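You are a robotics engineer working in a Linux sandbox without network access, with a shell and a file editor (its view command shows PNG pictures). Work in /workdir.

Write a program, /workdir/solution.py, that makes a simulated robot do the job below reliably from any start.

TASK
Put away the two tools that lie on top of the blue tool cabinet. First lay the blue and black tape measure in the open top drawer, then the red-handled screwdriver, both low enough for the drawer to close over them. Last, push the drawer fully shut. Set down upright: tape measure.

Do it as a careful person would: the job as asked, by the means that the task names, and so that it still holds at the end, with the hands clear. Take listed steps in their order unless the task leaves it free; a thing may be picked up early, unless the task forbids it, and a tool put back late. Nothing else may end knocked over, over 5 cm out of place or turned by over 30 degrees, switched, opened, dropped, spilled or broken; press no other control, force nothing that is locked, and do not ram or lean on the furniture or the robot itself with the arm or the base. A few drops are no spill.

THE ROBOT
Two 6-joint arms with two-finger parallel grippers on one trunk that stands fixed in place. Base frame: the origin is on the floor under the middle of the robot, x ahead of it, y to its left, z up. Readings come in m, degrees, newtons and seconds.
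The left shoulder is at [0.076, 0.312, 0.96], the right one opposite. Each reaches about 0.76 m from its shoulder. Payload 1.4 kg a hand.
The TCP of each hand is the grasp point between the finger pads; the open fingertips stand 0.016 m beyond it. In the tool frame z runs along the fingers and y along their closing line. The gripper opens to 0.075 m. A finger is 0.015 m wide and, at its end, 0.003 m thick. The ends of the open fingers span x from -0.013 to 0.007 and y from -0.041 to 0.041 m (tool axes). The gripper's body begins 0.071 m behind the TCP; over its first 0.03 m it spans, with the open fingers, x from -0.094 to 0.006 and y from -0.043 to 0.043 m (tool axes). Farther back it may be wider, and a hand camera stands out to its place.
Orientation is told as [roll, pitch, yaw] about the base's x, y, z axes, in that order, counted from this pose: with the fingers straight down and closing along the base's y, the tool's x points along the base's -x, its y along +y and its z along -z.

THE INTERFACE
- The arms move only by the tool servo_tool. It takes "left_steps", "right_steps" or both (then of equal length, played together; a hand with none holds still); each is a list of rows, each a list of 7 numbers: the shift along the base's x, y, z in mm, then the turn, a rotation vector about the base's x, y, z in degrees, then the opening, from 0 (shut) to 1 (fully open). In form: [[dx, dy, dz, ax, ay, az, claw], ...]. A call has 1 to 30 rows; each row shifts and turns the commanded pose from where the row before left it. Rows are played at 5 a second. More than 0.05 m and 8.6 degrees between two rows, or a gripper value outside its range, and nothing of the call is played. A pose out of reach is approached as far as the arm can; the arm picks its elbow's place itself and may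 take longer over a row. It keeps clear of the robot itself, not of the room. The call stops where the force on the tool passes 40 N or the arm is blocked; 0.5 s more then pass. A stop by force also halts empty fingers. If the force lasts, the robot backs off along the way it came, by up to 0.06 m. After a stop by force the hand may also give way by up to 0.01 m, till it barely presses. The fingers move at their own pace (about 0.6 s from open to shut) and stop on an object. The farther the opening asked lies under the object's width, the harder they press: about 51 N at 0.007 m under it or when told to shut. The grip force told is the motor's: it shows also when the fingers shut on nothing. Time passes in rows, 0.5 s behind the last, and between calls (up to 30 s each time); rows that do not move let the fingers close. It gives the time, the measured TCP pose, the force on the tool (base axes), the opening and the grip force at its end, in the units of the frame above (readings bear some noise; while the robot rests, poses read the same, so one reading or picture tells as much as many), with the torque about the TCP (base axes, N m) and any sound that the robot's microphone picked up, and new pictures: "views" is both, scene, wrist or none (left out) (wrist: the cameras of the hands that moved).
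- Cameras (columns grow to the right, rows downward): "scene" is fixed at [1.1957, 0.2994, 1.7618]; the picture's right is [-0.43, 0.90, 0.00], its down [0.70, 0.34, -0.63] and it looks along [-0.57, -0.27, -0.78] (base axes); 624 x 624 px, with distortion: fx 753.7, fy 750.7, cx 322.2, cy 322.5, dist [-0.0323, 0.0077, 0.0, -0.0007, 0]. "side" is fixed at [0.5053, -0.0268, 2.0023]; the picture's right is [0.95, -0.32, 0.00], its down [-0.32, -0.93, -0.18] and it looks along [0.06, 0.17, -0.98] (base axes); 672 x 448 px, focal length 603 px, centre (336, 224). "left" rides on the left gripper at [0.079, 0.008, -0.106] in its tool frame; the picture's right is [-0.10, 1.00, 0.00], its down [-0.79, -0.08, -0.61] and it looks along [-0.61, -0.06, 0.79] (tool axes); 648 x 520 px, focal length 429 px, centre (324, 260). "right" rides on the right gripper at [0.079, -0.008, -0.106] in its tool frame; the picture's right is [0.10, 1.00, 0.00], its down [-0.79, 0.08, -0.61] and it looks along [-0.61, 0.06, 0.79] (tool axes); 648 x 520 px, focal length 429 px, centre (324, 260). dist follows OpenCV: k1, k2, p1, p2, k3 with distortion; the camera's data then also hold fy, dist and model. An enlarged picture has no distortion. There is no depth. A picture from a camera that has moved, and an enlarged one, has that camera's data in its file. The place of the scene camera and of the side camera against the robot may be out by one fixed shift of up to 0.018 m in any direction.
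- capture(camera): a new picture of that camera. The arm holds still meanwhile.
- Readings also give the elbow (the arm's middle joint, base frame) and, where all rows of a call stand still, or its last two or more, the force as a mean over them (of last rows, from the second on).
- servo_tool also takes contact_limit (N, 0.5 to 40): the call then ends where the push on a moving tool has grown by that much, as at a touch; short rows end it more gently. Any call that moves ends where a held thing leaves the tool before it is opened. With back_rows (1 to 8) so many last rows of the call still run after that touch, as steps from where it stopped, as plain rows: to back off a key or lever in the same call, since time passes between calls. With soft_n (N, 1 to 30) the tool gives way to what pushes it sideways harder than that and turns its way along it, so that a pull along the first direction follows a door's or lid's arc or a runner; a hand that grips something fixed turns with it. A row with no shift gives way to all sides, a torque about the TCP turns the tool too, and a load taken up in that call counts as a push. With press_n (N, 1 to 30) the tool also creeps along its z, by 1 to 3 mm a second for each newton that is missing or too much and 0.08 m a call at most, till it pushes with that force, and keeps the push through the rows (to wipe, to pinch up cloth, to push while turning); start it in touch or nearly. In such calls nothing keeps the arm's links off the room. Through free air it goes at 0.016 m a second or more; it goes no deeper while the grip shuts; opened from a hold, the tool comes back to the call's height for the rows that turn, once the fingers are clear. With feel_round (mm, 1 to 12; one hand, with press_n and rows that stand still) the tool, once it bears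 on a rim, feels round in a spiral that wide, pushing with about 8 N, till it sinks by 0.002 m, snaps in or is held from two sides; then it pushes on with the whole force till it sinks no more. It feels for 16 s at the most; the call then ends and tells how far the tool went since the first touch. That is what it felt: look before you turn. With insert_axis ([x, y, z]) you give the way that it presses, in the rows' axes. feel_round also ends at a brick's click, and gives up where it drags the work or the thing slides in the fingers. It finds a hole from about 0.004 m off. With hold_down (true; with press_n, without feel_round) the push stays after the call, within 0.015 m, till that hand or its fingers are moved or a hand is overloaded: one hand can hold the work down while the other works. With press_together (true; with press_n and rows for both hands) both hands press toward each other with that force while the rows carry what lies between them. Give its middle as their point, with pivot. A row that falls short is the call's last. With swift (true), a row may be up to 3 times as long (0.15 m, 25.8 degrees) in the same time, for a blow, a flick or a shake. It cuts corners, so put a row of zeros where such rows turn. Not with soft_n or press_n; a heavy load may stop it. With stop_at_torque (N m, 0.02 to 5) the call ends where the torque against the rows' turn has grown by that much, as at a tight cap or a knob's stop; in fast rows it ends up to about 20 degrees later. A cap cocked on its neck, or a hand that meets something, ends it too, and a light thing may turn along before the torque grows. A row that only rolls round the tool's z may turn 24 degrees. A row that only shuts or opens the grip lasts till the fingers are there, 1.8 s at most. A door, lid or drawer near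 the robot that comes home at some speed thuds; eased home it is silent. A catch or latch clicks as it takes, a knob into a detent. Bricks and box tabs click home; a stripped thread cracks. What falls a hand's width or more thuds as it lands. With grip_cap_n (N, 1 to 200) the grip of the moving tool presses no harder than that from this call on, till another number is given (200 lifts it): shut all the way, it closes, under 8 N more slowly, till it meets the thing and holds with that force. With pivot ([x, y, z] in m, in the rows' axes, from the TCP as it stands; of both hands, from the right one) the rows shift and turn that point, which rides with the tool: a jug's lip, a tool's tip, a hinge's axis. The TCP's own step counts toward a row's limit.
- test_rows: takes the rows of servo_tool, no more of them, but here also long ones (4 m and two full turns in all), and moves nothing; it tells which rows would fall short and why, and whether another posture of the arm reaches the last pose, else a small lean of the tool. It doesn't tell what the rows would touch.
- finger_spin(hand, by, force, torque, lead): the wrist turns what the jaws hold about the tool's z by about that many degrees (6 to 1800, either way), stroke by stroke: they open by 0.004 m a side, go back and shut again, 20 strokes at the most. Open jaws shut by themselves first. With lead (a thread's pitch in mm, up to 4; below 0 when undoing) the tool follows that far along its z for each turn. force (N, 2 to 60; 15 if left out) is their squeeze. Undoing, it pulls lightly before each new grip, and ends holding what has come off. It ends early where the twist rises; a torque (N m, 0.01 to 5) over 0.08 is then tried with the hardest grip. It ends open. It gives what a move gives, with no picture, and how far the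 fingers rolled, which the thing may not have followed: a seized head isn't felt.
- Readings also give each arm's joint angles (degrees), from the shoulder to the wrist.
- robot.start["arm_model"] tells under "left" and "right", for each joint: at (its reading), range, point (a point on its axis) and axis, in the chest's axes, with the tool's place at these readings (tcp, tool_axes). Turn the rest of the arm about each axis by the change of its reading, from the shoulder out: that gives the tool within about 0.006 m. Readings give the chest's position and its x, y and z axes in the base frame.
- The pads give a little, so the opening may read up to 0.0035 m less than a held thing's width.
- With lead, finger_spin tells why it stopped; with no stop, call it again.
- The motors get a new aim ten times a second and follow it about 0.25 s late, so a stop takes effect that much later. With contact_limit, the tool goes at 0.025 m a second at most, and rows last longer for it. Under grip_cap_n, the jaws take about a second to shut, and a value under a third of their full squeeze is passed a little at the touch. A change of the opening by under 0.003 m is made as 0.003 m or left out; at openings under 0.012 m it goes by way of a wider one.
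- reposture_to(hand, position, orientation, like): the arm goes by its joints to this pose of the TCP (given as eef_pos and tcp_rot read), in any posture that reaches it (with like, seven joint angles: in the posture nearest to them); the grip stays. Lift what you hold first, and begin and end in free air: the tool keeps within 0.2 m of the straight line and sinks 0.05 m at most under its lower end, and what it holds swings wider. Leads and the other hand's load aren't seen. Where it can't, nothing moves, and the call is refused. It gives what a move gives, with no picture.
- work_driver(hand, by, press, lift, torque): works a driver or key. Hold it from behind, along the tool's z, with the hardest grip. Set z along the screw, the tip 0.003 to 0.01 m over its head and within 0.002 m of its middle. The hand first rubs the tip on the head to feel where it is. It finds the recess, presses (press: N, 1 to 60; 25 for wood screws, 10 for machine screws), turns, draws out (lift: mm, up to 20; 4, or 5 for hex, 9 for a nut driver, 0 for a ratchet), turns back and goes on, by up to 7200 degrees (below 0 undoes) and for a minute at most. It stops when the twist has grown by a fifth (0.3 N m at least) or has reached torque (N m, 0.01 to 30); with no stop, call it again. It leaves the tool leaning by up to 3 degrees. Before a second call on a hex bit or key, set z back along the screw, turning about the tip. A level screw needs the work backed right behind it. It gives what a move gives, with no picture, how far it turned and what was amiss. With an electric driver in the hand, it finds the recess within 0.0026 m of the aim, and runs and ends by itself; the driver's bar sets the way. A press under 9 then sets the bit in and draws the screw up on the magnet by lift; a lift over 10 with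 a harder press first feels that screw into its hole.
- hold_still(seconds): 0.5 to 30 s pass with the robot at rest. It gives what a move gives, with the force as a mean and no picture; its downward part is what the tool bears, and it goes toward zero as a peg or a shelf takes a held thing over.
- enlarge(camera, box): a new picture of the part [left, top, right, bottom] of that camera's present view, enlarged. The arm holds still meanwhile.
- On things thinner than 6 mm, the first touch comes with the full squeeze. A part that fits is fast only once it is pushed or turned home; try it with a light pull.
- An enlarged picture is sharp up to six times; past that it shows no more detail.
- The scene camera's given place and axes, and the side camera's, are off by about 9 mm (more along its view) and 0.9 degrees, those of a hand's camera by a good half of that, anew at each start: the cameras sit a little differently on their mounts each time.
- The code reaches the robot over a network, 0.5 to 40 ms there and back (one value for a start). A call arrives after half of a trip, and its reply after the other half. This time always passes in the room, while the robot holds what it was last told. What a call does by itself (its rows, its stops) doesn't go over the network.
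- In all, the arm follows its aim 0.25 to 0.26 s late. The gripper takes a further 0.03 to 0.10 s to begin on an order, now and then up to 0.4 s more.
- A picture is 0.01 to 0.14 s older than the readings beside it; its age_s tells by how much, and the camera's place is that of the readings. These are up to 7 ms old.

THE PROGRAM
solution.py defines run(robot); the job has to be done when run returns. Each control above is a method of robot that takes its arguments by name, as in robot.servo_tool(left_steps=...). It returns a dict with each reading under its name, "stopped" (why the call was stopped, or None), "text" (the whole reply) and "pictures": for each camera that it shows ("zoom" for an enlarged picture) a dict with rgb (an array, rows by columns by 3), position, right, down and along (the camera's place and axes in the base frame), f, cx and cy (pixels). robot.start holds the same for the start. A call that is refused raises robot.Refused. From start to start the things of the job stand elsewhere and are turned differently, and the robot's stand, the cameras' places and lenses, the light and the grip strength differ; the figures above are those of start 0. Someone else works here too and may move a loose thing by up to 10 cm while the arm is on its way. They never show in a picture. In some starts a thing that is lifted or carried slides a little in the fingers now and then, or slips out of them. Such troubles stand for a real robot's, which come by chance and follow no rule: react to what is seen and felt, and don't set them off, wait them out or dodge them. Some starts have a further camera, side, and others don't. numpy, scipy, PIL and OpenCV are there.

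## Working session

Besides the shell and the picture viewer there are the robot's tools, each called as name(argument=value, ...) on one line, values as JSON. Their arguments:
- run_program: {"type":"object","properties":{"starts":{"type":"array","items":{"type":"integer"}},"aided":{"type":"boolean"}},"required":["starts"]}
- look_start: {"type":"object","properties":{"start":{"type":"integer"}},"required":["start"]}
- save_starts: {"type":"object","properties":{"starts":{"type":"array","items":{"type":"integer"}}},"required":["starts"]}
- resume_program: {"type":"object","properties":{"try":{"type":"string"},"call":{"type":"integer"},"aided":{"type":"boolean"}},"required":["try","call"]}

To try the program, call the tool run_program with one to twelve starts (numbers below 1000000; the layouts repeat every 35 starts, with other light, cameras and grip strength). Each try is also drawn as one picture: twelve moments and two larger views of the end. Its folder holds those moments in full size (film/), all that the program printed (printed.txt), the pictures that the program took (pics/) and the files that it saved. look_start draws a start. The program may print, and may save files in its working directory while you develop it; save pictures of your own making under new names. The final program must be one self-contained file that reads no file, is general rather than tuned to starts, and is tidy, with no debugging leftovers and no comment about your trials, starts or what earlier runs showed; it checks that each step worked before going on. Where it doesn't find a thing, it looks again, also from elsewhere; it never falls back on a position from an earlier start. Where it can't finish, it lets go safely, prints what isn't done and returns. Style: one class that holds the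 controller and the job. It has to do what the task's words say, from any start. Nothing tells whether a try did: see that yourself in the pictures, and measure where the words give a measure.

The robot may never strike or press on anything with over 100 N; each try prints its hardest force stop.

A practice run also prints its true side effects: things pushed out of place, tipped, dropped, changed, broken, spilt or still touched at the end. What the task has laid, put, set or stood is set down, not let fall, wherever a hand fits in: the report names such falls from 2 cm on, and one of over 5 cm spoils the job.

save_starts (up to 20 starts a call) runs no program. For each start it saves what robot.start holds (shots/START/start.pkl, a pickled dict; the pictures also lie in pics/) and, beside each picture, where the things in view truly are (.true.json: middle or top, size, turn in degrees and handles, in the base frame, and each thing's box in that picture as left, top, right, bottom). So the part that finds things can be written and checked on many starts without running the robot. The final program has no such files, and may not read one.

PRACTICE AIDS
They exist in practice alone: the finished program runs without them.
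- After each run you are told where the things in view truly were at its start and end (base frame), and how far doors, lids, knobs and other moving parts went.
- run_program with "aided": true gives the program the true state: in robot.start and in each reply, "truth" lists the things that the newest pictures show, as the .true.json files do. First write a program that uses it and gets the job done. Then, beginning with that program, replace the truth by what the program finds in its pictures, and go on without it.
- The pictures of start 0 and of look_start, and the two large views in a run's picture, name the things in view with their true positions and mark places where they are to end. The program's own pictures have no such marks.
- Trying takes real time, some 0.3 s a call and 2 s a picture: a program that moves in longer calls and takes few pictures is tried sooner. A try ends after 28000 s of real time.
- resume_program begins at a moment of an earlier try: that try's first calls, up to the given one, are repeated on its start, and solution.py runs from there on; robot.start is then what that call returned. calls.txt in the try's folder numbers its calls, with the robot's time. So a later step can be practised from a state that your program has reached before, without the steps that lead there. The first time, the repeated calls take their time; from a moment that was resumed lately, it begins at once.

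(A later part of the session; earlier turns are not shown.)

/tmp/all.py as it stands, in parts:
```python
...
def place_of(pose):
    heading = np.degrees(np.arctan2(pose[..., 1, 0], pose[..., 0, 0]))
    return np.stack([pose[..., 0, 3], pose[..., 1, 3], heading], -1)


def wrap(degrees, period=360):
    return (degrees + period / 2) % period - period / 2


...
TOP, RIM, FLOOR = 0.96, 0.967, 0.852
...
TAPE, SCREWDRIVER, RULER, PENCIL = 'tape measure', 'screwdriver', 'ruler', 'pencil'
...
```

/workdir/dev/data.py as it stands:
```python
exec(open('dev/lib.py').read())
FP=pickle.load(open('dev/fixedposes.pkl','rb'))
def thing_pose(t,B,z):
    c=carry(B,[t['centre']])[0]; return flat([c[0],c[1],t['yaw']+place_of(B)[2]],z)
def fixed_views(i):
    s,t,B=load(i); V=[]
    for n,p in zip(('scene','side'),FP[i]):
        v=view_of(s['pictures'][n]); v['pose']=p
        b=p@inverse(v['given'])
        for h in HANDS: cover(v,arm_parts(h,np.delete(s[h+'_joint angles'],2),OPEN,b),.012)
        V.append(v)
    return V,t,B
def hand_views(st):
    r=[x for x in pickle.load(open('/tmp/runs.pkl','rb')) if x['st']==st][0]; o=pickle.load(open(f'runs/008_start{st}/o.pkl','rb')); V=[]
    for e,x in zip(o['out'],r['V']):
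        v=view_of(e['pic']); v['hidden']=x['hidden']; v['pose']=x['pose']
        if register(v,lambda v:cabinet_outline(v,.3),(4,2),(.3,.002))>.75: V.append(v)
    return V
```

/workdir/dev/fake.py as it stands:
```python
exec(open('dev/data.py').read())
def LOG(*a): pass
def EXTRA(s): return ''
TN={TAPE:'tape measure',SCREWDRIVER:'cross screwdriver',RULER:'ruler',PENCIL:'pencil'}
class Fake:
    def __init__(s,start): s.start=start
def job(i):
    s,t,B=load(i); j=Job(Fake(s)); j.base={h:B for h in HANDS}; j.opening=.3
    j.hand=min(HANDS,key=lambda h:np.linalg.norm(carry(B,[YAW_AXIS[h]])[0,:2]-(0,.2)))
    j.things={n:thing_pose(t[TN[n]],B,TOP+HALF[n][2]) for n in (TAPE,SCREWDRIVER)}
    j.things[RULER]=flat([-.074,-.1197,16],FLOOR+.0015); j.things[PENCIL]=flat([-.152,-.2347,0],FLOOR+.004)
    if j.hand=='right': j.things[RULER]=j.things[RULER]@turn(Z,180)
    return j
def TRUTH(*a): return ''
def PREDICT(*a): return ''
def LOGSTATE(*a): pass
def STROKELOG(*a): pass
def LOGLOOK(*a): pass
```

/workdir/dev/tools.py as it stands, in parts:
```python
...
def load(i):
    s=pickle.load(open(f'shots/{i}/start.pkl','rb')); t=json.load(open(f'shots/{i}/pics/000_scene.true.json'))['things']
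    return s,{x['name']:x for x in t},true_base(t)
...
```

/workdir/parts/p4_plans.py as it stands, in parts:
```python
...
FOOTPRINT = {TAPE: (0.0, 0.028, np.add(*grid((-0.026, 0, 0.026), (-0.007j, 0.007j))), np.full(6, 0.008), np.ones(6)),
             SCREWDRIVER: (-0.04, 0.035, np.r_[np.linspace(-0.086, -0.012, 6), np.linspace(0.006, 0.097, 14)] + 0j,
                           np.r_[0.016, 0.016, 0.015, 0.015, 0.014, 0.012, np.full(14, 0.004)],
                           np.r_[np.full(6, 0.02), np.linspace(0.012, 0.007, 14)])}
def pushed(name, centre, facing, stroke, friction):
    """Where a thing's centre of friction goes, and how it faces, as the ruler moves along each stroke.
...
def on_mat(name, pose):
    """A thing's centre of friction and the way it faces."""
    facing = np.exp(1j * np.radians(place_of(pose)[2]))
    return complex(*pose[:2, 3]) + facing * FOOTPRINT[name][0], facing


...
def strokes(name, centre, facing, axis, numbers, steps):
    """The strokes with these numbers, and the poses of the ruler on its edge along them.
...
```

```bash
cd /workdir; python3 dev/show.py 019_start8 0 | grep -v "^[0-9]* stow\|inspect" | cut -c1-150 | awk 'NR<2 || $1>200' | head -110
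```

```text
runs/019_start8
223 touch -0.0053 lag 0.0084 [0.9 0.1]
228 spot tape True 581 0.71 [-0.06 -0.198 -176.056 0.852 0 0]  e [0 1 -1] yaw 2
244 touch -0.0039 lag 0.0093 [3.9 1]
245 picked ruler TRUE [-0.074 -0.119 0.855] yaw 15 tilt 0 f0.8520 | e [4 5 -1] yaw 0
266 touch -0.0008 lag 0.0111 [3.8 7]
271 spot ruler True 7392 0.73 [-0.291 0.094 91.315 0.96 1.6 -0]  e [0 4 -2] yaw 0
281 picked ruler TRUE [-0.291 0.09 0.968] yaw 91 tilt 2 f0.9600 | e [-2 4 -2] yaw -0
283 stroke [19.208 -0.001 -23.105 0.136 6.329 6.273 10] [-0.43] predict (0.118 0.187 169) (0.118 0.181 174)
292 stroke [21.219 0 -24.821 0.145 5.706 5.854 10] [-0.402] predict (0.112 0.202 159) (0.112 0.179 179)
308 spot sd True 1156 0.93 [0.127 0.193 161.632 0.96 0 0]  e [2 0 0] yaw -0
308 stroke [-29.281 -0.01 8.276 0.127 24.231 7.12 10.033] [-0.337] predict (0.139 0.108 -139) (0.136 0.106 -139)
322 stroke [-29.769 -0.01 7.423 0.128 23.806 7.489 10] [-0.327] predict (0.140 0.105 -139) (0.137 0.103 -138)
340 spot sd True 1324 0.83 [0.123 0.131 166.364 0.96 0 0] TRUE [0.12 0.13 0.968] yaw 167 tilt 157 f0.9360 | e [2 1 8] yaw -1
340 stroke [28.809 0.033 -6.865 0.106 17.19 3.16 10] [-0.291] predict (0.058 0.127 -160) (0.058 0.127 -161)
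355 stroke [29.323 0.032 -7.723 0.107 16.684 3.063 10] [-0.28] predict (0.058 0.126 -159) (0.057 0.126 -160)
367 spot sd True 1284 0.86 [0.066 0.143 -177.243 0.96 0 -0] TRUE [0.066 0.14 0.968] yaw -177 tilt 157 f0.9360 | e [0 3 8] yaw -0
367 stroke [-39.745 0.051 26.546 0.116 -7.104 8.887 10] [-0.245] predict (0.052 0.070 177) (0.027 0.069 178)
382 spot sd True 1360 0.79 [0.066 0.143 -177.34 0.96 0 -0]  e [0 2 7] yaw -0
382 stroke [-38.837 0.049 23.906 0.112 -8.368 8.916 10] [-0.235] predict (0.053 0.066 180) (0.030 0.066 179)
398 spot sd True 1312 0.72 [0.038 0.073 -179.762 0.96 0 0]  e [2 1 7] yaw -1
398 stroke [9.687 0.043 12.324 0.15 -7.434 8.471 12.658] [-0.234] predict (-0.022 0.127 -145) (-0.040 0.117 -146)
410 spot sd True 1196 0.86 [0.038 0.074 -178.867 0.96 0 -0] TRUE [0.036 0.072 0.968] yaw -179 tilt 173 f0.9400 | e [2 1 8] yaw 0
410 stroke [7.762 0.042 13.338 0.15 -4.581 8.729 12.406] [-0.226] predict (-0.022 0.130 -146) (-0.039 0.118 -145)
426 spot sd True 1113 0.99 [-0.011 0.127 -145.715 0.96 0 -0]  e [1 4 1] yaw -1
426 stroke [-40.488 0.058 21.287 0.138 -7.564 6.753 26.286] [-0.181] predict (-0.029 0.066 180) (-0.055 0.063 -178)
439 stroke [-40.252 0.057 19.2 0.132 -8.981 6.718 28.358] [-0.172] predict (-0.026 0.064 -178) (-0.051 0.062 -177)
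454 spot sd True 1246 0.91 [-0.017 0.067 176.177 0.96 0 -0] TRUE [-0.019 0.065 0.968] yaw 174 tilt 173 f0.9400 | e [2 2 8] yaw 2
454 stroke [4.185 0.042 11.89 0.15 -4.389 8.291 29.986] [-0.189] predict (-0.075 0.122 -147) (-0.091 0.112 -147)
464 stroke [2.647 0.037 8.195 0.149 -4.402 8.422 28.876] [-0.173] predict (-0.075 0.126 -150) (-0.087 0.117 -149)
482 spot sd True 1174 0.97 [-0.066 0.124 -151.116 0.96 0 0] TRUE [-0.066 0.121 0.968] yaw -150 tilt 157 f0.9360 | e [0 4 8] yaw -1
482 stroke [-49.522 0.082 34.443 0.15 -13.723 7.082 13.248] [-0.141] predict (-0.085 0.069 179) (-0.112 0.067 -179)
494 spot sd True 1559 0.85 [-0.064 0.124 -151.237 0.96 0 0]  e [2 3 7] yaw -1
494 stroke [-50.329 0.062 23.284 0.132 -17.821 6.909 21.268] [-0.131] predict (-0.081 0.066 -178) (-0.108 0.062 -176)
512 spot sd True 1174 0.76 [-0.079 0.073 -173.43 0.96 0 0]  e [3 0 4] yaw 5
512 stroke [57.381 0.077 11.173 0.064 3.887 4.481 10] [-0.141] predict (-0.121 0.072 -178) (-0.121 0.072 -178)
527 stroke [58.706 0.074 7.613 0.061 -1.121 4.47 10.193] [-0.133] predict (-0.126 0.070 -179) (-0.126 0.070 -179)
541 spot sd True 1414 0.86 [-0.119 0.072 177.49 0.96 0 0]  e [0 -2 4] yaw 3
541 stroke [53.381 0.073 -1.566 0.066 -1.622 4.472 18.945] [-0.105] predict (-0.171 0.074 177) (-0.171 0.074 177)
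547 stroke [53.187 0.072 -1.539 0.065 -1.897 4.471 19.008] [-0.105] predict (-0.170 0.074 177) (-0.170 0.074 177)
560 spot sd True 1414 0.85 [-0.163 0.078 173.894 0.96 0 0]  e [0 -2 3] yaw 3
560 stroke [48.451 0.088 -26.04 0.034 -9.528 3.753 21.996] [-0.095] predict (-0.194 0.077 -179) (-0.194 0.077 -179)
564 stroke [49.306 0.087 -26.736 0.034 -9.609 3.895 22.765] [-0.095] predict (-0.194 0.077 -179) (-0.194 0.077 -179)
576 spot sd True 1481 0.89 [-0.19 0.083 176.546 0.96 0 -0]  e [1 -2 3] yaw 4
576 stroke [-13.335 -0.01 1.024 0.053 -11.566 7.183 23.69] [-0.079] predict (-0.186 0.069 -168) (-0.184 0.070 -169)
589 stroke [-13.285 -0.01 1.454 0.053 -11.202 7.257 23.281] [-0.069] predict (-0.186 0.069 -168) (-0.184 0.070 -169)
601 stroke [-0.056 -0.003 5.799 0.071 3.251 6.246 22.75] [-0.074] predict (-0.188 0.069 -168) (-0.185 0.070 -169)
606 stroke [-3.053 -0.003 -0.662 0.067 -1.66 6.327 22.725] [-0.071] predict (-0.188 0.069 -168) (-0.185 0.070 -169)
618 stroke [-0.043 -0.003 -6.425 0.076 2.823 6.483 22.649] [-0.079] predict (-0.187 0.070 -169) (-0.184 0.071 -170)
623 stroke [-2.049 -0.002 -5.918 0.072 0.429 6.452 24.653] [-0.073] predict (-0.187 0.070 -169) (-0.184 0.071 -170)
636 stroke [-13.767 0.054 3.724 0.108 18.645 6.757 29.785] [-0.079] predict (-0.186 0.059 -175) (-0.182 0.060 -176)
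641 stroke [-12.984 0.047 2.631 0.109 19.528 6.284 27.938] [-0.069] predict (-0.185 0.059 -176) (-0.181 0.060 -176)
654 spot sd True 1165 0.88 [-0.186 0.072 -177.415 0.96 0 -0]  e [2 -4 3] yaw 5
654 stroke [-22.502 0.022 -21.659 0.066 10.659 7.856 18.285] [-0.077] predict (-0.182 0.060 -177) (-0.178 0.061 -177)
659 stroke [-24.548 0.028 -23.48 0.064 7.308 6.151 22.64] [-0.076] predict (-0.182 0.059 -176) (-0.178 0.060 -176)
670 stroke [-28.529 0.057 19.008 0.041 4.214 7.184 17.943] [-0.086] predict (-0.184 0.056 -176) (-0.184 0.056 -175)
675 stroke [-29.587 0.06 20.98 0.042 3.166 7.065 16.196] [-0.084] predict (-0.184 0.059 -176) (-0.185 0.059 -176)
685 spot sd True 1356 0.79 [-0.184 0.052 176.58 0.96 0 -0]  e [1 0 0] yaw 1
685 stroke [-26.333 0.049 -13.23 0.03 -6.069 4.287 29.111] [-0.113] predict (-0.183 0.045 -177) (-0.182 0.045 -177)
690 stroke [0.165 -0.01 -28.898 0.14 -7.889 7.185 20.963] [-0.099] predict (-0.214 0.112 -147) (-0.201 0.118 -146)
700 stroke [0.242 -0.01 -30.059 0.143 -8.227 6.828 22.021] [-0.089] predict (-0.213 0.114 -146) (-0.200 0.121 -146)
715 spot sd True 1219 0.97 [-0.197 0.129 -145.379 0.96 0 0]  e [1 4 0] yaw -0
715 stroke [-14.657 0.037 12.184 0.092 13.374 8.75 17.809] [-0.067] predict (-0.181 0.080 -165) (-0.186 0.079 -164)
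725 stroke [-13.162 0.038 13.526 0.092 15.157 8.58 19.177] [-0.056] predict (-0.180 0.080 -165) (-0.186 0.078 -165)
738 spot sd True 1272 0.88 [-0.182 0.082 -167.249 0.96 0 0]  e [1 0 7] yaw 2
738 stroke [-21.329 0.037 8.784 0.059 14.675 9.224 21.413] [-0.062] predict (-0.180 0.061 -178) (-0.181 0.061 -177)
742 stroke [-24.235 0.038 16.44 0.053 11.788 7.763 17.949] [-0.059] predict (-0.182 0.061 -177) (-0.186 0.061 -177)
753 spot sd True 1170 0.89 [-0.186 0.071 -177.843 0.96 0 0]  e [0 -1 7] yaw 2
753 stroke [-23.886 0.04 9.362 0.055 10.876 4.678 30] [-0.081] predict (-0.184 0.060 -177) (-0.184 0.060 -177)
758 stroke [-23.71 0.052 5.364 0.061 9.041 4.48 26.444] [-0.079] predict (-0.182 0.060 -176) (-0.181 0.060 -177)
770 stroke [-27.131 0.057 37.469 0.041 7.831 7.226 26.795] [-0.08] predict (-0.185 0.059 -177) (-0.189 0.058 -177)
774 stroke [-26.607 0.058 38.431 0.045 8.209 7.383 26.185] [-0.079] predict (-0.185 0.058 -177) (-0.188 0.058 -177)
785 spot sd True 1132 0.89 [-0.185 0.062 -174.147 0.96 0 -0] TRUE [-0.187 0.063 0.968] yaw -176 tilt 173 f0.9400 | e [1 -2 8] yaw 2
785 stroke [-28.072 0.057 38.271 0.039 6.515 7.535 20.926] [-0.088] predict (-0.186 0.055 -177) (-0.188 0.055 -178)
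790 spot sd True 1264 0.77 [-0.186 0.064 -174.446 0.96 0 -0]  e [1 1 7] yaw 2
790 stroke [-30.222 0.058 27.233 0.03 2.288 6.962 30] [-0.084] predict (-0.186 0.056 -175) (-0.188 0.055 -175)
800 spot sd True 1133 0.83 [-0.187 0.06 -173.874 0.96 0 -0] TRUE [-0.187 0.062 0.968] yaw -175 tilt 173 f0.9400 | e [0 -1 8] yaw 1
800 stroke [-28.453 0.059 27.361 0.03 4.491 6.953 28.062] [-0.086] predict (-0.187 0.055 -176) (-0.188 0.055 -176)
805 stroke [-25.792 0.061 23.294 0.042 6.696 6.362 26.746] [-0.083] predict (-0.187 0.055 -175) (-0.188 0.055 -175)
816 stroke [-25.306 0.057 19.633 0.038 6.791 7.147 27.392] [-0.087] predict (-0.188 0.054 -175) (-0.189 0.054 -175)
820 stroke [-25.555 0.062 20.365 0.044 6.758 6.472 21.152] [-0.088] predict (-0.187 0.053 -175) (-0.188 0.053 -175)
831 spot sd True 1176 0.75 [-0.188 0.06 -173.887 0.96 0 0]  e [1 1 7] yaw 1
831 stroke [-24.641 0.068 25.621 0.045 7.962 4.779 30] [-0.087] predict (-0.188 0.053 -176) (-0.189 0.053 -176)
835 spot sd True 1436 0.88 [-0.188 0.06 -174.897 0.96 0 0] TRUE [-0.189 0.058 0.968] yaw -175 tilt 173 f0.9400 | e [1 1 8] yaw 0
835 stroke [-25.442 0.07 29.75 0.046 7.236 4.9 30] [-0.088] predict (-0.188 0.053 -176) (-0.190 0.053 -176)
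848 stroke [3.796 -0.01 -11.941 0.057 -14.373 5.551 14.706] [-0.09] predict (-0.202 0.085 -175) (-0.203 0.085 -175)
858 spot tape True 986 0.8 [-0.06 -0.196 179.249 0.852 0 0]  e [0 2 -0] yaw -3
858 stroke [3.22 -0.01 -11.085 0.058 -13.407 5.718 14.617] [-0.083] predict (-0.199 0.087 -176) (-0.202 0.087 -177)
871 spot tape True 704 0.74 [-0.059 -0.197 -176.654 0.852 0 0]  e [0 1 -1] yaw 1
871 spot sd True 1191 0.99 [-0.193 0.073 -155.209 0.96 0 -0] TRUE [-0.193 0.068 0.968] yaw -154 tilt 157 f0.9360 | e [0 5 8] yaw -1
871 stroke [-33.183 0.047 -17.528 0.063 -0.06 4.81 30] [-0.06] predict (-0.189 0.058 -175) (-0.186 0.058 -175)
880 stroke [-30.265 0.046 -16.778 0.064 2.545 4.808 30] [-0.05] predict (-0.188 0.057 -175) (-0.185 0.058 -175)
892 stroke [-30.145 0.059 -5.288 0.03 1.284 4.845 29.289] [-0.082] predict (-0.192 0.058 -174) (-0.192 0.058 -174)
896 spot sd True 1391 0.78 [-0.192 0.066 -171.644 0.96 0 0] TRUE [-0.193 0.064 0.968] yaw -171 tilt 173 f0.9400 | e [1 2 8] yaw -1
896 stroke [-28.967 0.06 -8.881 0.031 2.6 4.959 29.944] [-0.078] predict (-0.188 0.056 -175) (-0.188 0.056 -175)
906 stroke [-29.086 0.063 -11.253 0.03 2.458 4.646 30] [-0.079] predict (-0.190 0.057 -175) (-0.189 0.057 -175)
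911 stroke [-26.866 0.073 30.695 0.046 6.011 5.492 25.967] [-0.078] predict (-0.192 0.053 -175) (-0.196 0.052 -175)
921 stroke [-27.288 0.072 32.969 0.044 5.342 5.51 27.11] [-0.083] predict (-0.193 0.051 -175) (-0.196 0.050 -175)
926 stroke [-27.701 0.072 24.863 0.045 4.979 5.627 26.8] [-0.081] predict (-0.192 0.050 -175) (-0.195 0.049 -175)
936 spot sd True 1159 0.94 [-0.195 0.055 -171.649 0.96 0 0] TRUE [-0.196 0.055 0.968] yaw -174 tilt 173 f0.9400 | e [1 0 8] yaw 2
936 stroke [-26.177 0.073 18.977 0.031 5.86 5.711 28.364] [-0.092] predict (-0.195 0.052 -175) (-0.196 0.052 -175)
941 stroke [-28.472 0.07 24.112 0.034 4.075 5.029 30] [-0.088] predict (-0.195 0.048 -175) (-0.197 0.048 -175)
951 stroke [-28.246 0.068 29.48 0.03 3.973 4.866 30] [-0.089] predict (-0.195 0.049 -175) (-0.196 0.049 -175)
956 stroke [-28.982 0.069 33.372 0.03 3.414 6.312 30] [-0.088] predict (-0.196 0.051 -175) (-0.198 0.051 -175)
966 stroke [0.007 -0.01 -12.696 0.056 -0.29 7.915 29.516] [-0.088] predict (-0.209 0.081 -175) (-0.209 0.081 -175)
976 spot tape True 981 0.72 [-0.06 -0.198 179.842 0.852 0 -0]  e [-1 1 -1] yaw -2
976 stroke [0.028 -0.01 -12.009 0.057 -4.033 8.236 28.794] [-0.082] predict (-0.207 0.083 -178) (-0.208 0.083 -178)
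988 spot sd True 1144 0.83 [-0.198 0.065 -151.253 0.96 0 0] TRUE [-0.198 0.06 0.968] yaw -150 tilt 157 f0.9360 | e [0 4 8] yaw -1
988 stroke [-30.336 0.031 -22.871 0.065 2.424 5.075 29.656] [-0.061] predict (-0.194 0.055 -175) (-0.189 0.056 -175)
997 spot tape True 621 0.71 [-0.059 -0.197 -177.361 0.852 0 -0]  e [0 1 -0] yaw 1
```

```bash
cd /workdir && python3 dev/show.py 019_start8 0 | grep "^[0-9]* stow" | awk '{printf "%s:%s ", $1, $NF}'; echo; for s in 12 10 2 16; do echo "== $s"; python3 dev/show.py 019_start$s 0 | grep "^[0-9]* stow" | awk '{printf "%s:%s%s ", $1, substr($3,1,1), $NF}'; echo; done; python3 dev/show.py 019_start0 0 | cut -c1-170 | head -70
```

```text
34:-inf 58:-inf 94:-inf 123:0.97 154:1.96 184:1.96 228:2.09 228:-inf 249:-inf 283:-inf 308:-inf 340:-inf 367:-inf 398:-inf 426:-inf 454:-inf 482:-inf 512:-inf 541:-inf 560:-inf 576:-0.8 601:-0.73 618:-0.76 636:-0.71 654:-0.19 670:-0.09 685:-inf 715:-inf 738:-inf 753:-0.14 770:-inf 785:-inf 800:-inf 816:-inf 831:-inf 848:-inf 871:-inf 892:-inf 906:-inf 921:-0.75 936:-inf 951:-inf 966:-inf 988:-0.11 1009:-inf 1023:-inf 1040:-inf 1055:-inf 1076:-inf 1096:0.08 1113:0.1 1129:-inf 1153:-0.81 1174:-inf 1191:-inf 1214:-inf 1236:-inf 
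== 12
36:t-inf 59:t-inf 93:t-inf 125:t0.92 155:t1.96 179:t1.96 234:t1.01 234:s-inf 255:s-inf 291:s-inf 318:s-inf 348:s-inf 380:s-inf 410:s-inf 443:s-inf 477:s-inf 509:s-inf 540:s0.27 573:s-inf 601:s-0.51 632:s-inf 660:s0.11 688:s-inf 716:s1.31 742:s1.28 785:s1.13 
== 10
34:t-inf 55:t-inf 92:t-inf 118:t1.96 143:t1.96 173:t2.16 221:t1.55 221:s-inf 244:s-inf 281:s-inf 297:s-inf 326:s-inf 358:s-inf 393:s-inf 424:s-inf 456:s-inf 490:s-inf 521:s0.45 549:s2.15 575:s2.15 617:s0.94 
== 2
35:t-inf 57:t-inf 92:t-inf 127:t1.19 146:t1.91 174:t1.95 230:t2.56 230:s1.52 240:s-inf 264:s-inf 300:s-inf 333:s2.14 359:s2.31 408:s2.51 
== 16
34:t1.71 90:t1.56 90:s-inf 109:s-inf 146:s-inf 171:s2.15 196:s2.15 240:s2.31 
runs/019_start0
0 cabinet 319 0.3000000000000002 [(0.89), (0.93)]
35 spot ruler True 7276 0.67 [-0.072 -0.122 15.423 0.852 0 -0]  e [2 2 -0] yaw -1
35 spot tape True 445 0.58 [-0.101 0.111 141.42 0.96 0 0]  e [4 4 1] yaw -4
35 spot sd True 2767 0.84 [0.169 0.122 -18.953 0.96 0 -0]  e [-1 2 1] yaw -1
35 stow tape False 2.24
46 picked tape TRUE [-0.103 0.109 0.994] yaw 144 tilt 0 f0.9600 | e [-2 2 1] yaw -1
 play 6 tcp [-0.2163 0.0101 1.0228] err [-6.3 84.3 5.3] F [0.3, 0.8, -0.5] gap 0.0318 55s stopped in row 6 (left hand): the arm was blocked
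55 SETBACK the arm has not got through: stopped in row 6 (left hand): the arm was blocked
 play 5 tcp [-0.2276 0.0179 1.0173] err [-17.6 92.1 -0.2] F [0.6, 0.9, 2.5] gap 0.032 61s stopped in row 5 (left hand): the arm was blocked
61 SETBACK the arm has not got through: stopped in row 5 (left hand): the arm was blocked
 play 6 tcp [-0.2247 0.0168 1.0184] err [-14.7 91 0.9] F [0.1, -0.7, 2.5] gap 0.0318 66s stopped in row 6 (left hand): the arm was blocked
66 SETBACK the arm has not got through: stopped in row 6 (left hand): the arm was blocked
 play 6 tcp [-0.2285 0.0155 1.0196] err [-3.5 89.7 2.1] F [1.4, -0.1, 3.0] gap 0.0318 70s stopped in row 6 (left hand): the arm was blocked
70 SETBACK the arm has not got through: stopped in row 6 (left hand): the arm was blocked
74 inspect 343 [-1.07 1.27] [-3.4 6.6 -0.4 13.3 1.4 25.2] TRUE [-0.224 -0.078 0.994] yaw 179 tilt 3 f0.9580 | e [2 3 -1] yaw 3
92 touch -0.0008 lag 0.0105 [-1 1.8]
97 spot tape True 188 0.75 [-0.253 -0.064 -157.369 0.852 0 -0]  e [1 1 -0] yaw 4
97 stow tape True 1.21
97 stow sd False -inf
116 touch 0.0041 lag 0.0122 [0.7 -0.5]
117 picked ruler TRUE [-0.072 -0.126 0.855] yaw 15 tilt 1 f0.8520 | e [4 4 6] yaw 1
 play 9 tcp [-0.2072 -0.161 0.9655] err [0.3 -0.9 -55.7] F [0.7, 0.7, -3.1] gap 0.0 120s stopped in row 6 (left hand): the held thing left the tool
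120 SETBACK the ruler has slipped out of the fingers
120 stow sd False -inf
134 touch 0.0046 lag 0.0114 [1.5 -1.9]
136 picked ruler TRUE [-0.078 -0.127 0.854] yaw 16 tilt 0 f0.8520 | e [5 0 6] yaw -1
139 inspect 9317 [0.45 0.74] [-0.2 0.6 -0.4 8.6 -0.8 3.7] TRUE [-0.081 -0.128 1.003] yaw 16 tilt 1 f0.9980 | e [2 3 -3] yaw -1
139 stow sd False -inf
155 touch -0.0005 lag 0.01 [7.8 -4.4]
160 spot ruler True 8072 0.69 [-0.23 0.042 0.061 0.96 1.6 -0]  e [1 3 -2] yaw 0
170 picked ruler TRUE [-0.23 0.039 0.968] yaw 0 tilt 2 f0.9620 | e [2 3 -5] yaw 0
173 stow sd False -inf
173 stroke [45.616 0.006 -14.435 0.15 -24.876 8.675 20.753] [-0.066] predict (0.112 0.236 15) (0.105 0.234 15)
182 stroke [47.535 0.004 -15.299 0.15 -28.189 8.152 18.565] [-0.055] predict (0.111 0.234 13) (0.104 0.232 13)
201 spot sd True 1573 0.84 [0.125 0.208 -63.081 0.96 0 -0]  e [0 2 0] yaw -0
201 stow sd False -inf
201 stroke [-27.526 0.055 23.975 0.15 8.862 6.71 24.04] [-0.048] predict (0.094 0.153 -24) (0.082 0.158 -27)
212 inspect 3963 [-0.05 0.58] [-0.1 10.6 0.7 -15.7 -0.2 -5.7] TRUE [0.047 0.359 1.024] yaw -10 tilt 66 f0.9780 | e [0 -5 3] yaw -2
212 stroke [-20.933 0.065 29.746 0.15 14.398 7.444 22.375] [-0.045] predict (0.102 0.161 -23) (0.089 0.167 -25)
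227 spot sd True 1839 0.72 [0.121 0.211 32.089 0.96 0 0]  e [-1 1 0] yaw 1
227 stow sd False -inf
248 touch -0.009 lag 0.011 [6.1 -1.6]
253 spot ruler True 6068 0.65 [-0.254 0.077 10.849 0.96 1.6 -0]  e [2 2 -2] yaw -0
264 picked ruler TRUE [-0.255 0.074 0.968] yaw 12 tilt 2 f0.9600 | e [1 2 -1] yaw -0
266 stow sd False -inf
266 stroke [49.662 0.024 8.112 0.15 -7.663 9.274 23.249] [0.015] predict (0.014 0.289 40) (0.005 0.282 41)
276 stroke [51.856 0.02 5.069 0.15 -10.692 8.759 23.501] [0.026] predict (0.013 0.289 39) (0.007 0.282 39)
292 spot sd True 2282 0.99 [0.11 0.21 -34.896 0.957 0.627 -0]  e [-1 2 -1] yaw -1
292 stow sd False -inf
292 stroke [-39.474 0.11 12.346 0.15 -13.67 3 30] [0.013] predict (0.032 0.099 -18) (0.013 0.107 -16)
305 stroke [-38.828 0.11 16.728 0.15 -14.128 3.888 20.896] [0.017] predict (0.035 0.102 -17) (0.008 0.113 -15)
322 spot sd True 1832 0.97 [0.019 0.107 -5.596 0.96 0 -0]  e [0 5 4] yaw 3
322 stow sd False 2.15
343 touch 0.0043 lag 0.0096 [2.5 -1.7]
349 spot ruler True 9105 0.75 [-0.07 -0.122 12.451 0.852 0 -0]  e [2 2 -1] yaw 0
349 stow sd False 2.15
363 picked sd TRUE [0.019 0.102 0.972] yaw -8 tilt 100 f0.9460 | e [1 6 5] yaw 2
382 touch 0.0008 lag 0.0104 [1.2 -0.2]
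388 spot sd True 1491 0.92 [-0.072 -0.073 19.598 0.852 0 -0]  e [1 6 4] yaw 3
388 stow sd True 0.87
441 pushed True -0.0037
```

```bash
cd /workdir && cat > dev/t_strokes.py <<'E'
exec(open('dev/fake.py').read())
import sys
for f in sorted(sum([glob.glob(f'runs/{a}*/strokes.pkl') for a in sys.argv[1:]],[])):
    print(f); n=0
    for s in pickle.load(open(f,'rb'))[:14]:
        if len(s['true'])<2: continue
        name=s['name']; c,fa=on_mat(name,s['pose']); st,R=strokes(name,c,fa,s['axis'],s['stroke'][None],50)
        cs,fs=pushed(name,c,fa,st,.3); m=cs[0,-1]-fs[0,-1]*FOOTPRINT[name][0]
        t0,t1=s['true'][0][name],s['true'][1][name]; r0,r1=s['true'][0][RULER],s['true'][1][RULER]
        e=m-complex(*t1[0][:2]); h0=np.degrees(np.angle(fa)); dp=wrap(np.degrees(np.angle(fs[0,-1]/fa))); dt=wrap(t1[1]-t0[1],180 if name==TAPE else 360)
        bad=abs(e)>.025 or abs(wrap(dp-dt))>25
        er=[(1000*(R[0,k,:3,3]-r[0])).round() for k,r in ((0,r0),(-1,r1))]; ey=[wrap(place_of(R[0,k])[2]-r[1],180) for k,r in ((0,r0),(-1,r1))]
        if bad or '-a' in sys.argv: print(' ',n,name[:2],s['stroke'].round(2),'askew %.0f move %.0f err %.0f turn pred %.0f true %.0f'%(np.degrees(np.angle(fa/(c-s['axis']))),1000*abs(complex(*(t1[0]-t0[0])[:2])),1000*abs(e),dp,dt),'| h %.0f %.0f foot %.0f %.0f'%(1000*st[2][0,0],1000*st[2][0,-1],1000*(r0[3]-TOP),1000*(r1[3]-TOP)),er[0],er[1],np.round(ey))
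        n+=1
    print('  n',n)
E
python3 dev/t_strokes.py 018 019
```

```text
runs/018_start12/strokes.pkl
  n 2
runs/018_start14/strokes.pkl
  0 sc [ 45.46  -0.   -17.86   0.15 -27.78   9.35  10.13] askew -25 move 87 err 35 turn pred 39 true -62 | h 1 -5 foot 2 0 [ 2.  2. -2.] [-2. 11. -6.] [1. 3.]
  1 sc [-65.23   0.04   9.29   0.15 -30.     9.02  10.  ] askew -79 move 12 err 86 turn pred 48 true 99 | h -5 -5 foot 0 0 [ 3.  4. -4.] [ 4.  6. -4.] [-3. -3.]
  2 sc [45.93  0.02  9.09  0.15 -5.74  8.59 14.89] askew 29 move 10 err 132 turn pred 7 true -65 | h -5 -5 foot 0 0 [ 1.  2. -6.] [ 2.  2. -6.] [2. 1.]
  3 sc [-66.01   0.05  21.38   0.14 -29.3    8.64  14.69] askew -41 move 49 err 47 turn pred 8 true 51 | h -5 -5 foot 0 0 [ 0. -1. -5.] [ 3.  0. -5.] [-2. -2.]
  n 4
runs/018_start17/strokes.pkl
  2 sc [-41.68   0.05  33.56   0.11  -8.65   7.56  15.88] askew -33 move 22 err 55 turn pred 5 true 57 | h -5 -5 foot 0 0 [ 0.  4. -6.] [ 1.  0. -5.] [-1. -1.]
  3 sc [ 46.97   0.06   8.71   0.15 -22.46   5.38  16.49] askew 38 move 93 err 52 turn pred -18 true -66 | h -2 -5 foot 0 0 [ 0.  2. -2.] [-4.  7. -6.] [2. 3.]
  4 sc [-53.1    0.04  12.94   0.12 -17.8    8.26  10.01] askew -23 move 14 err 80 turn pred -8 true 56 | h -5 -5 foot 0 0 [-0.  1. -8.] [-0.  1. -8.] [-1. -1.]
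  6 sc [19.67  0.05 28.94  0.15 18.6   4.85 21.63] askew 1 move 48 err 77 turn pred 33 true -38 | h -3 -1 foot 0 5 [ 1.  5. -3.] [-0.  5. -4.] [0. 1.]
  7 sc [-49.72   0.02   7.7    0.1  -13.32   8.35  25.95] askew -41 move 8 err 81 turn pred 9 true 72 | h -5 -5 foot 0 0 [-2. -1. -6.] [ 0. -2. -7.] [-0. -1.]
  8 sc [ 63.74   0.04   0.98   0.09 -30.     5.89  23.49] askew 41 move 55 err 27 turn pred -10 true -28 | h -5 -3 foot 0 0 [-0.  4. -6.] [-3. 10. -6.] [1. 2.]
  n 9
runs/019_start0/strokes.pkl
  0 sc [ 47.53   0.   -15.3    0.15 -28.19   8.15  18.57] askew -16 move 100 err 31 turn pred 33 true -68 | h -3 -5 foot 0 0 [ 0. -5. -6.] [ 0.  8. -8.] [1. 2.]
  1 sc [-20.93   0.07  29.75   0.15  14.4    7.44  22.37] askew -69 move 5 err 54 turn pred 38 true 94 | h -5 -5 foot 0 0 [-0. -8. -2.] [ -4. -13.  -1.] [-2. -3.]
  2 sc [ 51.86   0.02   5.07   0.15 -10.69   8.76  23.5 ] askew 30 move 11 err 128 turn pred 7 true -65 | h -5 -5 foot 0 0 [ 4. -1. -6.] [ 3.  1. -5.] [1. 1.]
  n 4
runs/019_start10/strokes.pkl
  1 sc [-35.99   0.03  26.25   0.15  22.54   9.78  10.  ] askew -96 move 8 err 18 turn pred 84 true 112 | h -5 -5 foot 10 5 [ -5.   8. -12.] [-4.  7. -4.] [2. 1.]
  2 sc [46.14  0.02  7.22  0.15 -5.71  7.64 10.73] askew 19 move 9 err 130 turn pred 18 true -56 | h -5 -5 foot 0 0 [ 2.  3. -4.] [ 0.  4. -4.] [0. 0.]
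  3 sc [-46.59   0.02   7.43   0.15  -6.87   8.58  20.32] askew -40 move 6 err 130 turn pred 5 true 72 | h -5 -5 foot 0 0 [ 4.  1. -6.] [ 6.  3. -5.] [0. 0.]
  4 sc [50.61  0.02  7.89  0.15 -9.02  8.34 10.89] askew 35 move 11 err 126 turn pred 2 true -67 | h -5 -5 foot 0 0 [ 1.  2. -4.] [-0.  3. -3.] [0. 0.]
  5 sc [-47.51   0.02   6.89   0.15  -7.11   9.59  22.6 ] askew -37 move 9 err 130 turn pred -0 true 69 | h -5 -5 foot 4 3 [ 5. -3. -8.] [ 8. -1. -8.] [0. 0.]
  7 sc [-54.71   0.02 -13.2    0.15 -30.     5.29  29.82] askew 3 move 100 err 21 turn pred -24 true 48 | h -4 -5 foot 0 0 [ 5. -1. -3.] [10. -0. -4.] [1. 0.]
  n 9
runs/019_start12/strokes.pkl
  2 sc [45.32  0.02  5.67  0.15 -6.83  5.99 24.17] askew 13 move 13 err 123 turn pred 22 true -60 | h -5 -5 foot 0 0 [ 4. -3. -4.] [ 3. -2. -4.] [-0.  0.]
  3 sc [-50.83   0.04  15.1    0.15 -15.01   8.53  10.54] askew -50 move 11 err 114 turn pred 18 true 77 | h -5 -5 foot 0 0 [ 4. -2. -4.] [ 6. -3. -4.] [1. 0.]
  4 sc [51.17  0.02  6.31  0.15 -9.99  6.27 17.38] askew 32 move 11 err 125 turn pred 5 true -69 | h -5 -5 foot 0 0 [ 5. -2. -4.] [ 3. -3. -3.] [-0. -0.]
  5 sc [-52.15   0.04  21.14   0.15 -10.03   8.7   16.65] askew -41 move 12 err 109 turn pred 3 true 63 | h -5 -5 foot 1 2 [ 1. -2. -4.] [ 3. -2. -6.] [1. 1.]
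  6 sc [ 53.82   0.02   3.54   0.15 -12.38   4.2   12.38] askew 26 move 9 err 126 turn pred 11 true -61 | h -1 1 foot 0 0 [ 4.  3. -1.] [ 4.  3. -0.] [1. 0.]
  7 sc [-51.74   0.05  31.09   0.15  -7.31   9.8   18.51] askew -40 move 27 err 82 turn pred 4 true 54 | h -5 -5 foot 4 7 [ 6. -3. -8.] [  5.  -3. -12.] [0. 1.]
  8 sc [43.9   0.02  6.96  0.15 -7.06  9.47 15.47] askew 19 move 12 err 127 turn pred 15 true -62 | h -5 -5 foot 0 2 [ 3.  1. -3.] [ 1.  1. -5.] [-1. -1.]
  9 sc [-56.72   0.06  39.54   0.15  -8.57   8.85  11.11] askew -47 move 32 err 56 turn pred 10 true 51 | h -5 -5 foot 3 3 [ 1. -3. -7.] [ 2.  1. -7.] [0. 1.]
  10 sc [ 39.04   0.03   4.14   0.15 -13.93   7.18  25.78] askew 6 move 34 err 107 turn pred 16 true -43 | h -2 -5 foot 0 0 [ 2.  2. -1.] [ 3. -1. -4.] [ 0. -1.]
  11 sc [-55.19   0.04  33.89   0.12 -13.78   7.23  10.  ] askew -48 move 24 err 50 turn pred 13 true 38 | h -5 -5 foot 0 1 [ 3. -1. -5.] [ 2.  1. -6.] [1. 1.]
  12 sc [27.84  0.04 12.35  0.15 -0.25  8.03 22.67] askew -3 move 38 err 95 turn pred 28 true -46 | h -3 -5 foot 0 2 [ 6. -1. -3.] [ 4. -0. -7.] [-0. -0.]
  13 sc [-63.32   0.04  31.77   0.12 -17.85   3.    23.63] askew -60 move 14 err 63 turn pred 20 true 48 | h -5 5 foot 0 9 [ 3. -3. -5.] [ 2. -1. -5.] [0. 0.]
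  n 14
runs/019_start16/strokes.pkl
  n 1
runs/019_start2/strokes.pkl
  n 3
runs/019_start8/strokes.pkl
  3 sc [-29.77  -0.01   7.42   0.13  23.81   7.49  10.  ] askew 129 move 64 err 32 turn pred 60 true 5 | h -5 -5 foot 2 23 [ 5.  1. -5.] [  4.  -2. -22.] [-1. -2.]
  n 14
```

```bash
cd /workdir && cat > dev/fitpush.py <<'E'
exec(open('dev/fake.py').read())
import sys
from scipy.optimize import differential_evolution
NAME=SCREWDRIVER if sys.argv[1]=='s' else TAPE
D=[]
for f in sorted(sum([glob.glob(f'runs/{a}*/strokes.pkl') for a in sys.argv[2:]],[])):
    for s in pickle.load(open(f,'rb'))[:18]:
        if len(s['true'])<2 or s['name']!=NAME: continue
        c,fa=on_mat(NAME,s['pose']); st,R=strokes(NAME,c,fa,s['axis'],s['stroke'][None],50)
        t0,t1=s['true'][0][NAME],s['true'][1][NAME]; r0,r1=s['true'][0][RULER],s['true'][1][RULER]
        if abs(complex(*t0[0][:2])-complex(*s['pose'][:2,3]))>.015: print('stale',f); continue
        tips,dirs,h,g=st; sh=np.linspace(0,1,50)
        e=[r[0]-R[0,k,:3,3] for k,r in ((0,r0),(-1,r1))]; ey=[np.radians(wrap(r[1]-place_of(R[0,k])[2],180)) for k,r in ((0,r0),(-1,r1))]
        de=(1-sh)*complex(*e[0][:2])+sh*complex(*e[1][:2]); dy=(1-sh)*ey[0]+sh*ey[1]
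        tips=tips[0]+de+dirs[0]*.156*(np.exp(1j*dy)-1); dirs=dirs[0]*np.exp(1j*dy); hh=(1-sh)*(r0[3]-TOP)+sh*(r1[3]-TOP)
        h0=np.degrees(np.angle(fa)); h0+=wrap(t0[1]-h0,180); per=180 if NAME==TAPE else 360
        D.append((tips,dirs,hh,g[0],complex(*t0[0][:2]),np.exp(1j*np.radians(h0)),complex(*t1[0][:2]),np.exp(1j*np.radians(h0+wrap(t1[1]-t0[1],per))),s['stroke'],f))
tips,dirs,hh,g,m0,f0,m1,f1=[np.array([d[k] for d in D]) for k in range(8)]; lean=np.radians([d[8][6] for d in D]); print(len(D))
_,_,circles,radii,tops=FOOTPRINT[NAME]
def sim(p):
    middle,radius,ease,mu,dr,dtop,dtip,kl=p
    centre,facing=m0+f0*middle,f0; rows=np.arange(len(D)); T=tips+dirs*dtip
    rr=radii+dr+kl*np.tan(lean)[:,None]*radii
    for tip,along,height,motion in zip(T.T[1:],dirs.T[1:],hh.T[1:],np.diff(T).T):
        for _ in range(2):
            spots=(centre[:,None]+facing[:,None]*(circles-middle)-tip[:,None])/along[:,None]
            away=spots-np.minimum(spots.real,0)
            edge=np.maximum(height,0)[:,None]-g*np.minimum(spots.real,0)
            depth=np.where(edge<tops+dtop,rr+.0015-np.abs(away),0); k=rows,depth.argmax(1)
            n=np.exp(1j*np.angle(away[k]))*along/facing; lever=(circles-middle)[k[1]]-radii[k[1]]*n
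            def resp(f): return f.real+1j*ease*f.imag,(lever.conj()*f).imag/radius**2
            (vn,wn),(vt,wt)=resp(n),resp(1j*n); an=(vn+1j*wn*lever)/n; at=(vt+1j*wt*lever)/n
            d=np.maximum(depth[k],0); s=(motion/facing/n).imag
            ratio=np.clip((an.real*s-an.imag*d)/np.maximum(at.imag*d-at.real*s,1e-9),-mu,mu)
            push=d/np.maximum(an.real+ratio*at.real,.3)
            centre=centre+facing*push*(vn+ratio*vt); facing=facing*np.exp(1j*push*(wn+ratio*wt)); motion=0*motion
    return centre-facing*middle,facing
def errs(p):
    m,f=sim(p); L=(-.09,.05) if NAME!=TAPE else (-.02,.02)
    return np.sqrt(np.mean([np.abs(m+f*x-m1-f1*x)**2 for x in L],0))
def cost(p): return np.log1p((errs(p)/.012)**2).mean()
p0=[FOOTPRINT[NAME][0],FOOTPRINT[NAME][1],1,.3,0,0,0,0]; print('old',cost(p0),np.percentile(1000*errs(p0),[50,75,90]).round())
B=[(-.06,.05),(.015,.1),(.5,8),(0,1),(-.004,.004),(-.008,.01),(-.012,.008),(-1,1)] if NAME!=TAPE else [(-.01,.01),(.015,.06),(.99,1.01),(0,1),(-.004,.004),(0,.001),(-.012,.008),(-1,1)]
r=differential_evolution(cost,B,maxiter=30,popsize=8,seed=1,polish=False)
print(r.x.round(4),r.fun,np.percentile(1000*errs(r.x),[50,75,90]).round())
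m,f=sim(r.x)
for d,e,a,b in zip(D,errs(r.x),m,f):
    if e>.025: print(d[9][5:17],d[8].round(2),round(1000*e),'turn %.0f true %.0f'%(np.angle(b/d[5],deg=True),np.angle(d[7]/d[5],deg=True)),'move %.0f true %.0f'%(1000*abs(a-d[4]),1000*abs(d[6]-d[4])),(1000*d[2][[0,-1]]).round())
E
export OMP_NUM_THREADS=1 OPENBLAS_NUM_THREADS=1; (python3 dev/fitpush.py s 018 019 > /tmp/a.txt 2>&1 & python3 dev/fitpush.py t 011 012 014 018 019 > /tmp/b.txt 2>&1; wait); cat /tmp/a.txt /tmp/b.txt
```

```text
55
old 2.7367791630105516 [ 62. 121. 142.]
[-0.0146  0.0153  1.4376  0.3529  0.0003 -0.0009 -0.005  -0.0917] 0.7171786097097291 [ 8. 16. 22.]
018_start14/ [ 45.46  -0.   -17.86   0.15 -27.78   9.35  10.13] 65 turn -34 true -62 move 31 true 87 [2. 0.]
019_start0/s [ 47.53   0.   -15.3    0.15 -28.19   8.15  18.57] 41 turn -35 true -68 move 89 true 100 [0. 0.]
019_start10/ [ 51.49   0.05   3.63   0.15 -25.73   7.07  10.  ] 46 turn -57 true -24 move 97 true 120 [1. 0.]
019_start16/ [-54.93   0.11   3.54   0.15 -30.     3.88  27.14] 28 turn 66 true 62 move 109 true 119 [0. 0.]
13
old 0.267779352325828 [ 4. 10. 11.]
[ 0.0024  0.0397  0.9998  0.198   0.0016  0.0006 -0.0111 -0.2546] 0.110019557944553 [3. 4. 7.]
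```

```bash
cd /workdir && sed -i 's/B=\[(-.06,.05),(.015,.1),(.5,8)/B=[(-.035,.0),(.005,.04),(.5,4)/; s/maxiter=30,popsize=8,seed=1/maxiter=50,popsize=10,seed=int(__import__("os").environ.get("SEED",1))/' dev/fitpush.py; export OMP_NUM_THREADS=1 OPENBLAS_NUM_THREADS=1; (SEED=2 python3 dev/fitpush.py s 018 019 > /tmp/a.txt 2>&1 & sed 's/(.5,4)/(.999,1.001)/; s/(-1,1)\] if/(0,.001)] if/' dev/fitpush.py > /tmp/f2.py; SEED=3 python3 /tmp/f2.py s 018 019 > /tmp/b.txt 2>&1; wait); cat /tmp/a.txt /tmp/b.txt
```

```text
55
old 2.7367791630105516 [ 62. 121. 142.]
[-0.0172  0.0119  1.8415  0.4882 -0.0006 -0.0014 -0.0022 -0.2823] 0.5966521505481294 [ 8. 15. 21.]
018_start14/ [ 45.46  -0.   -17.86   0.15 -27.78   9.35  10.13] 33 turn -44 true -62 move 62 true 87 [2. 0.]
019_start10/ [ 51.49   0.05   3.63   0.15 -25.73   7.07  10.  ] 40 turn -53 true -24 move 100 true 120 [1. 0.]
019_start16/ [-54.93   0.11   3.54   0.15 -30.     3.88  27.14] 26 turn 70 true 62 move 108 true 119 [0. 0.]
55
old 2.7367791630105516 [ 62. 121. 142.]
[-0.015   0.0169  1.0001  0.363   0.0019 -0.0046 -0.0084  0.0003] 0.7143291373298166 [ 9. 12. 26.]
018_start14/ [ 45.46  -0.   -17.86   0.15 -27.78   9.35  10.13] 67 turn -35 true -62 move 28 true 87 [2. 0.]
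018_start17/ [ 46.97   0.06   8.71   0.15 -22.46   5.38  16.49] 49 turn -42 true -66 move 124 true 93 [0. 0.]
018_start17/ [ 63.74   0.04   0.98   0.09 -30.     5.89  23.49] 27 turn -18 true -28 move 75 true 55 [0. 0.]
019_start0/s [ 47.53   0.   -15.3    0.15 -28.19   8.15  18.57] 40 turn -38 true -68 move 80 true 100 [0. 0.]
019_start10/ [-54.71   0.02 -13.2    0.15 -30.     5.29  29.82] 70 turn -8 true 48 move 116 true 100 [0. 0.]
019_start16/ [-54.93   0.11   3.54   0.15 -30.     3.88  27.14] 25 turn 66 true 62 move 111 true 119 [0. 0.]
019_start8/s [-29.77  -0.01   7.42   0.13  23.81   7.49  10.  ] 49 turn 26 true 5 move 30 true 64 [ 2. 23.]
```

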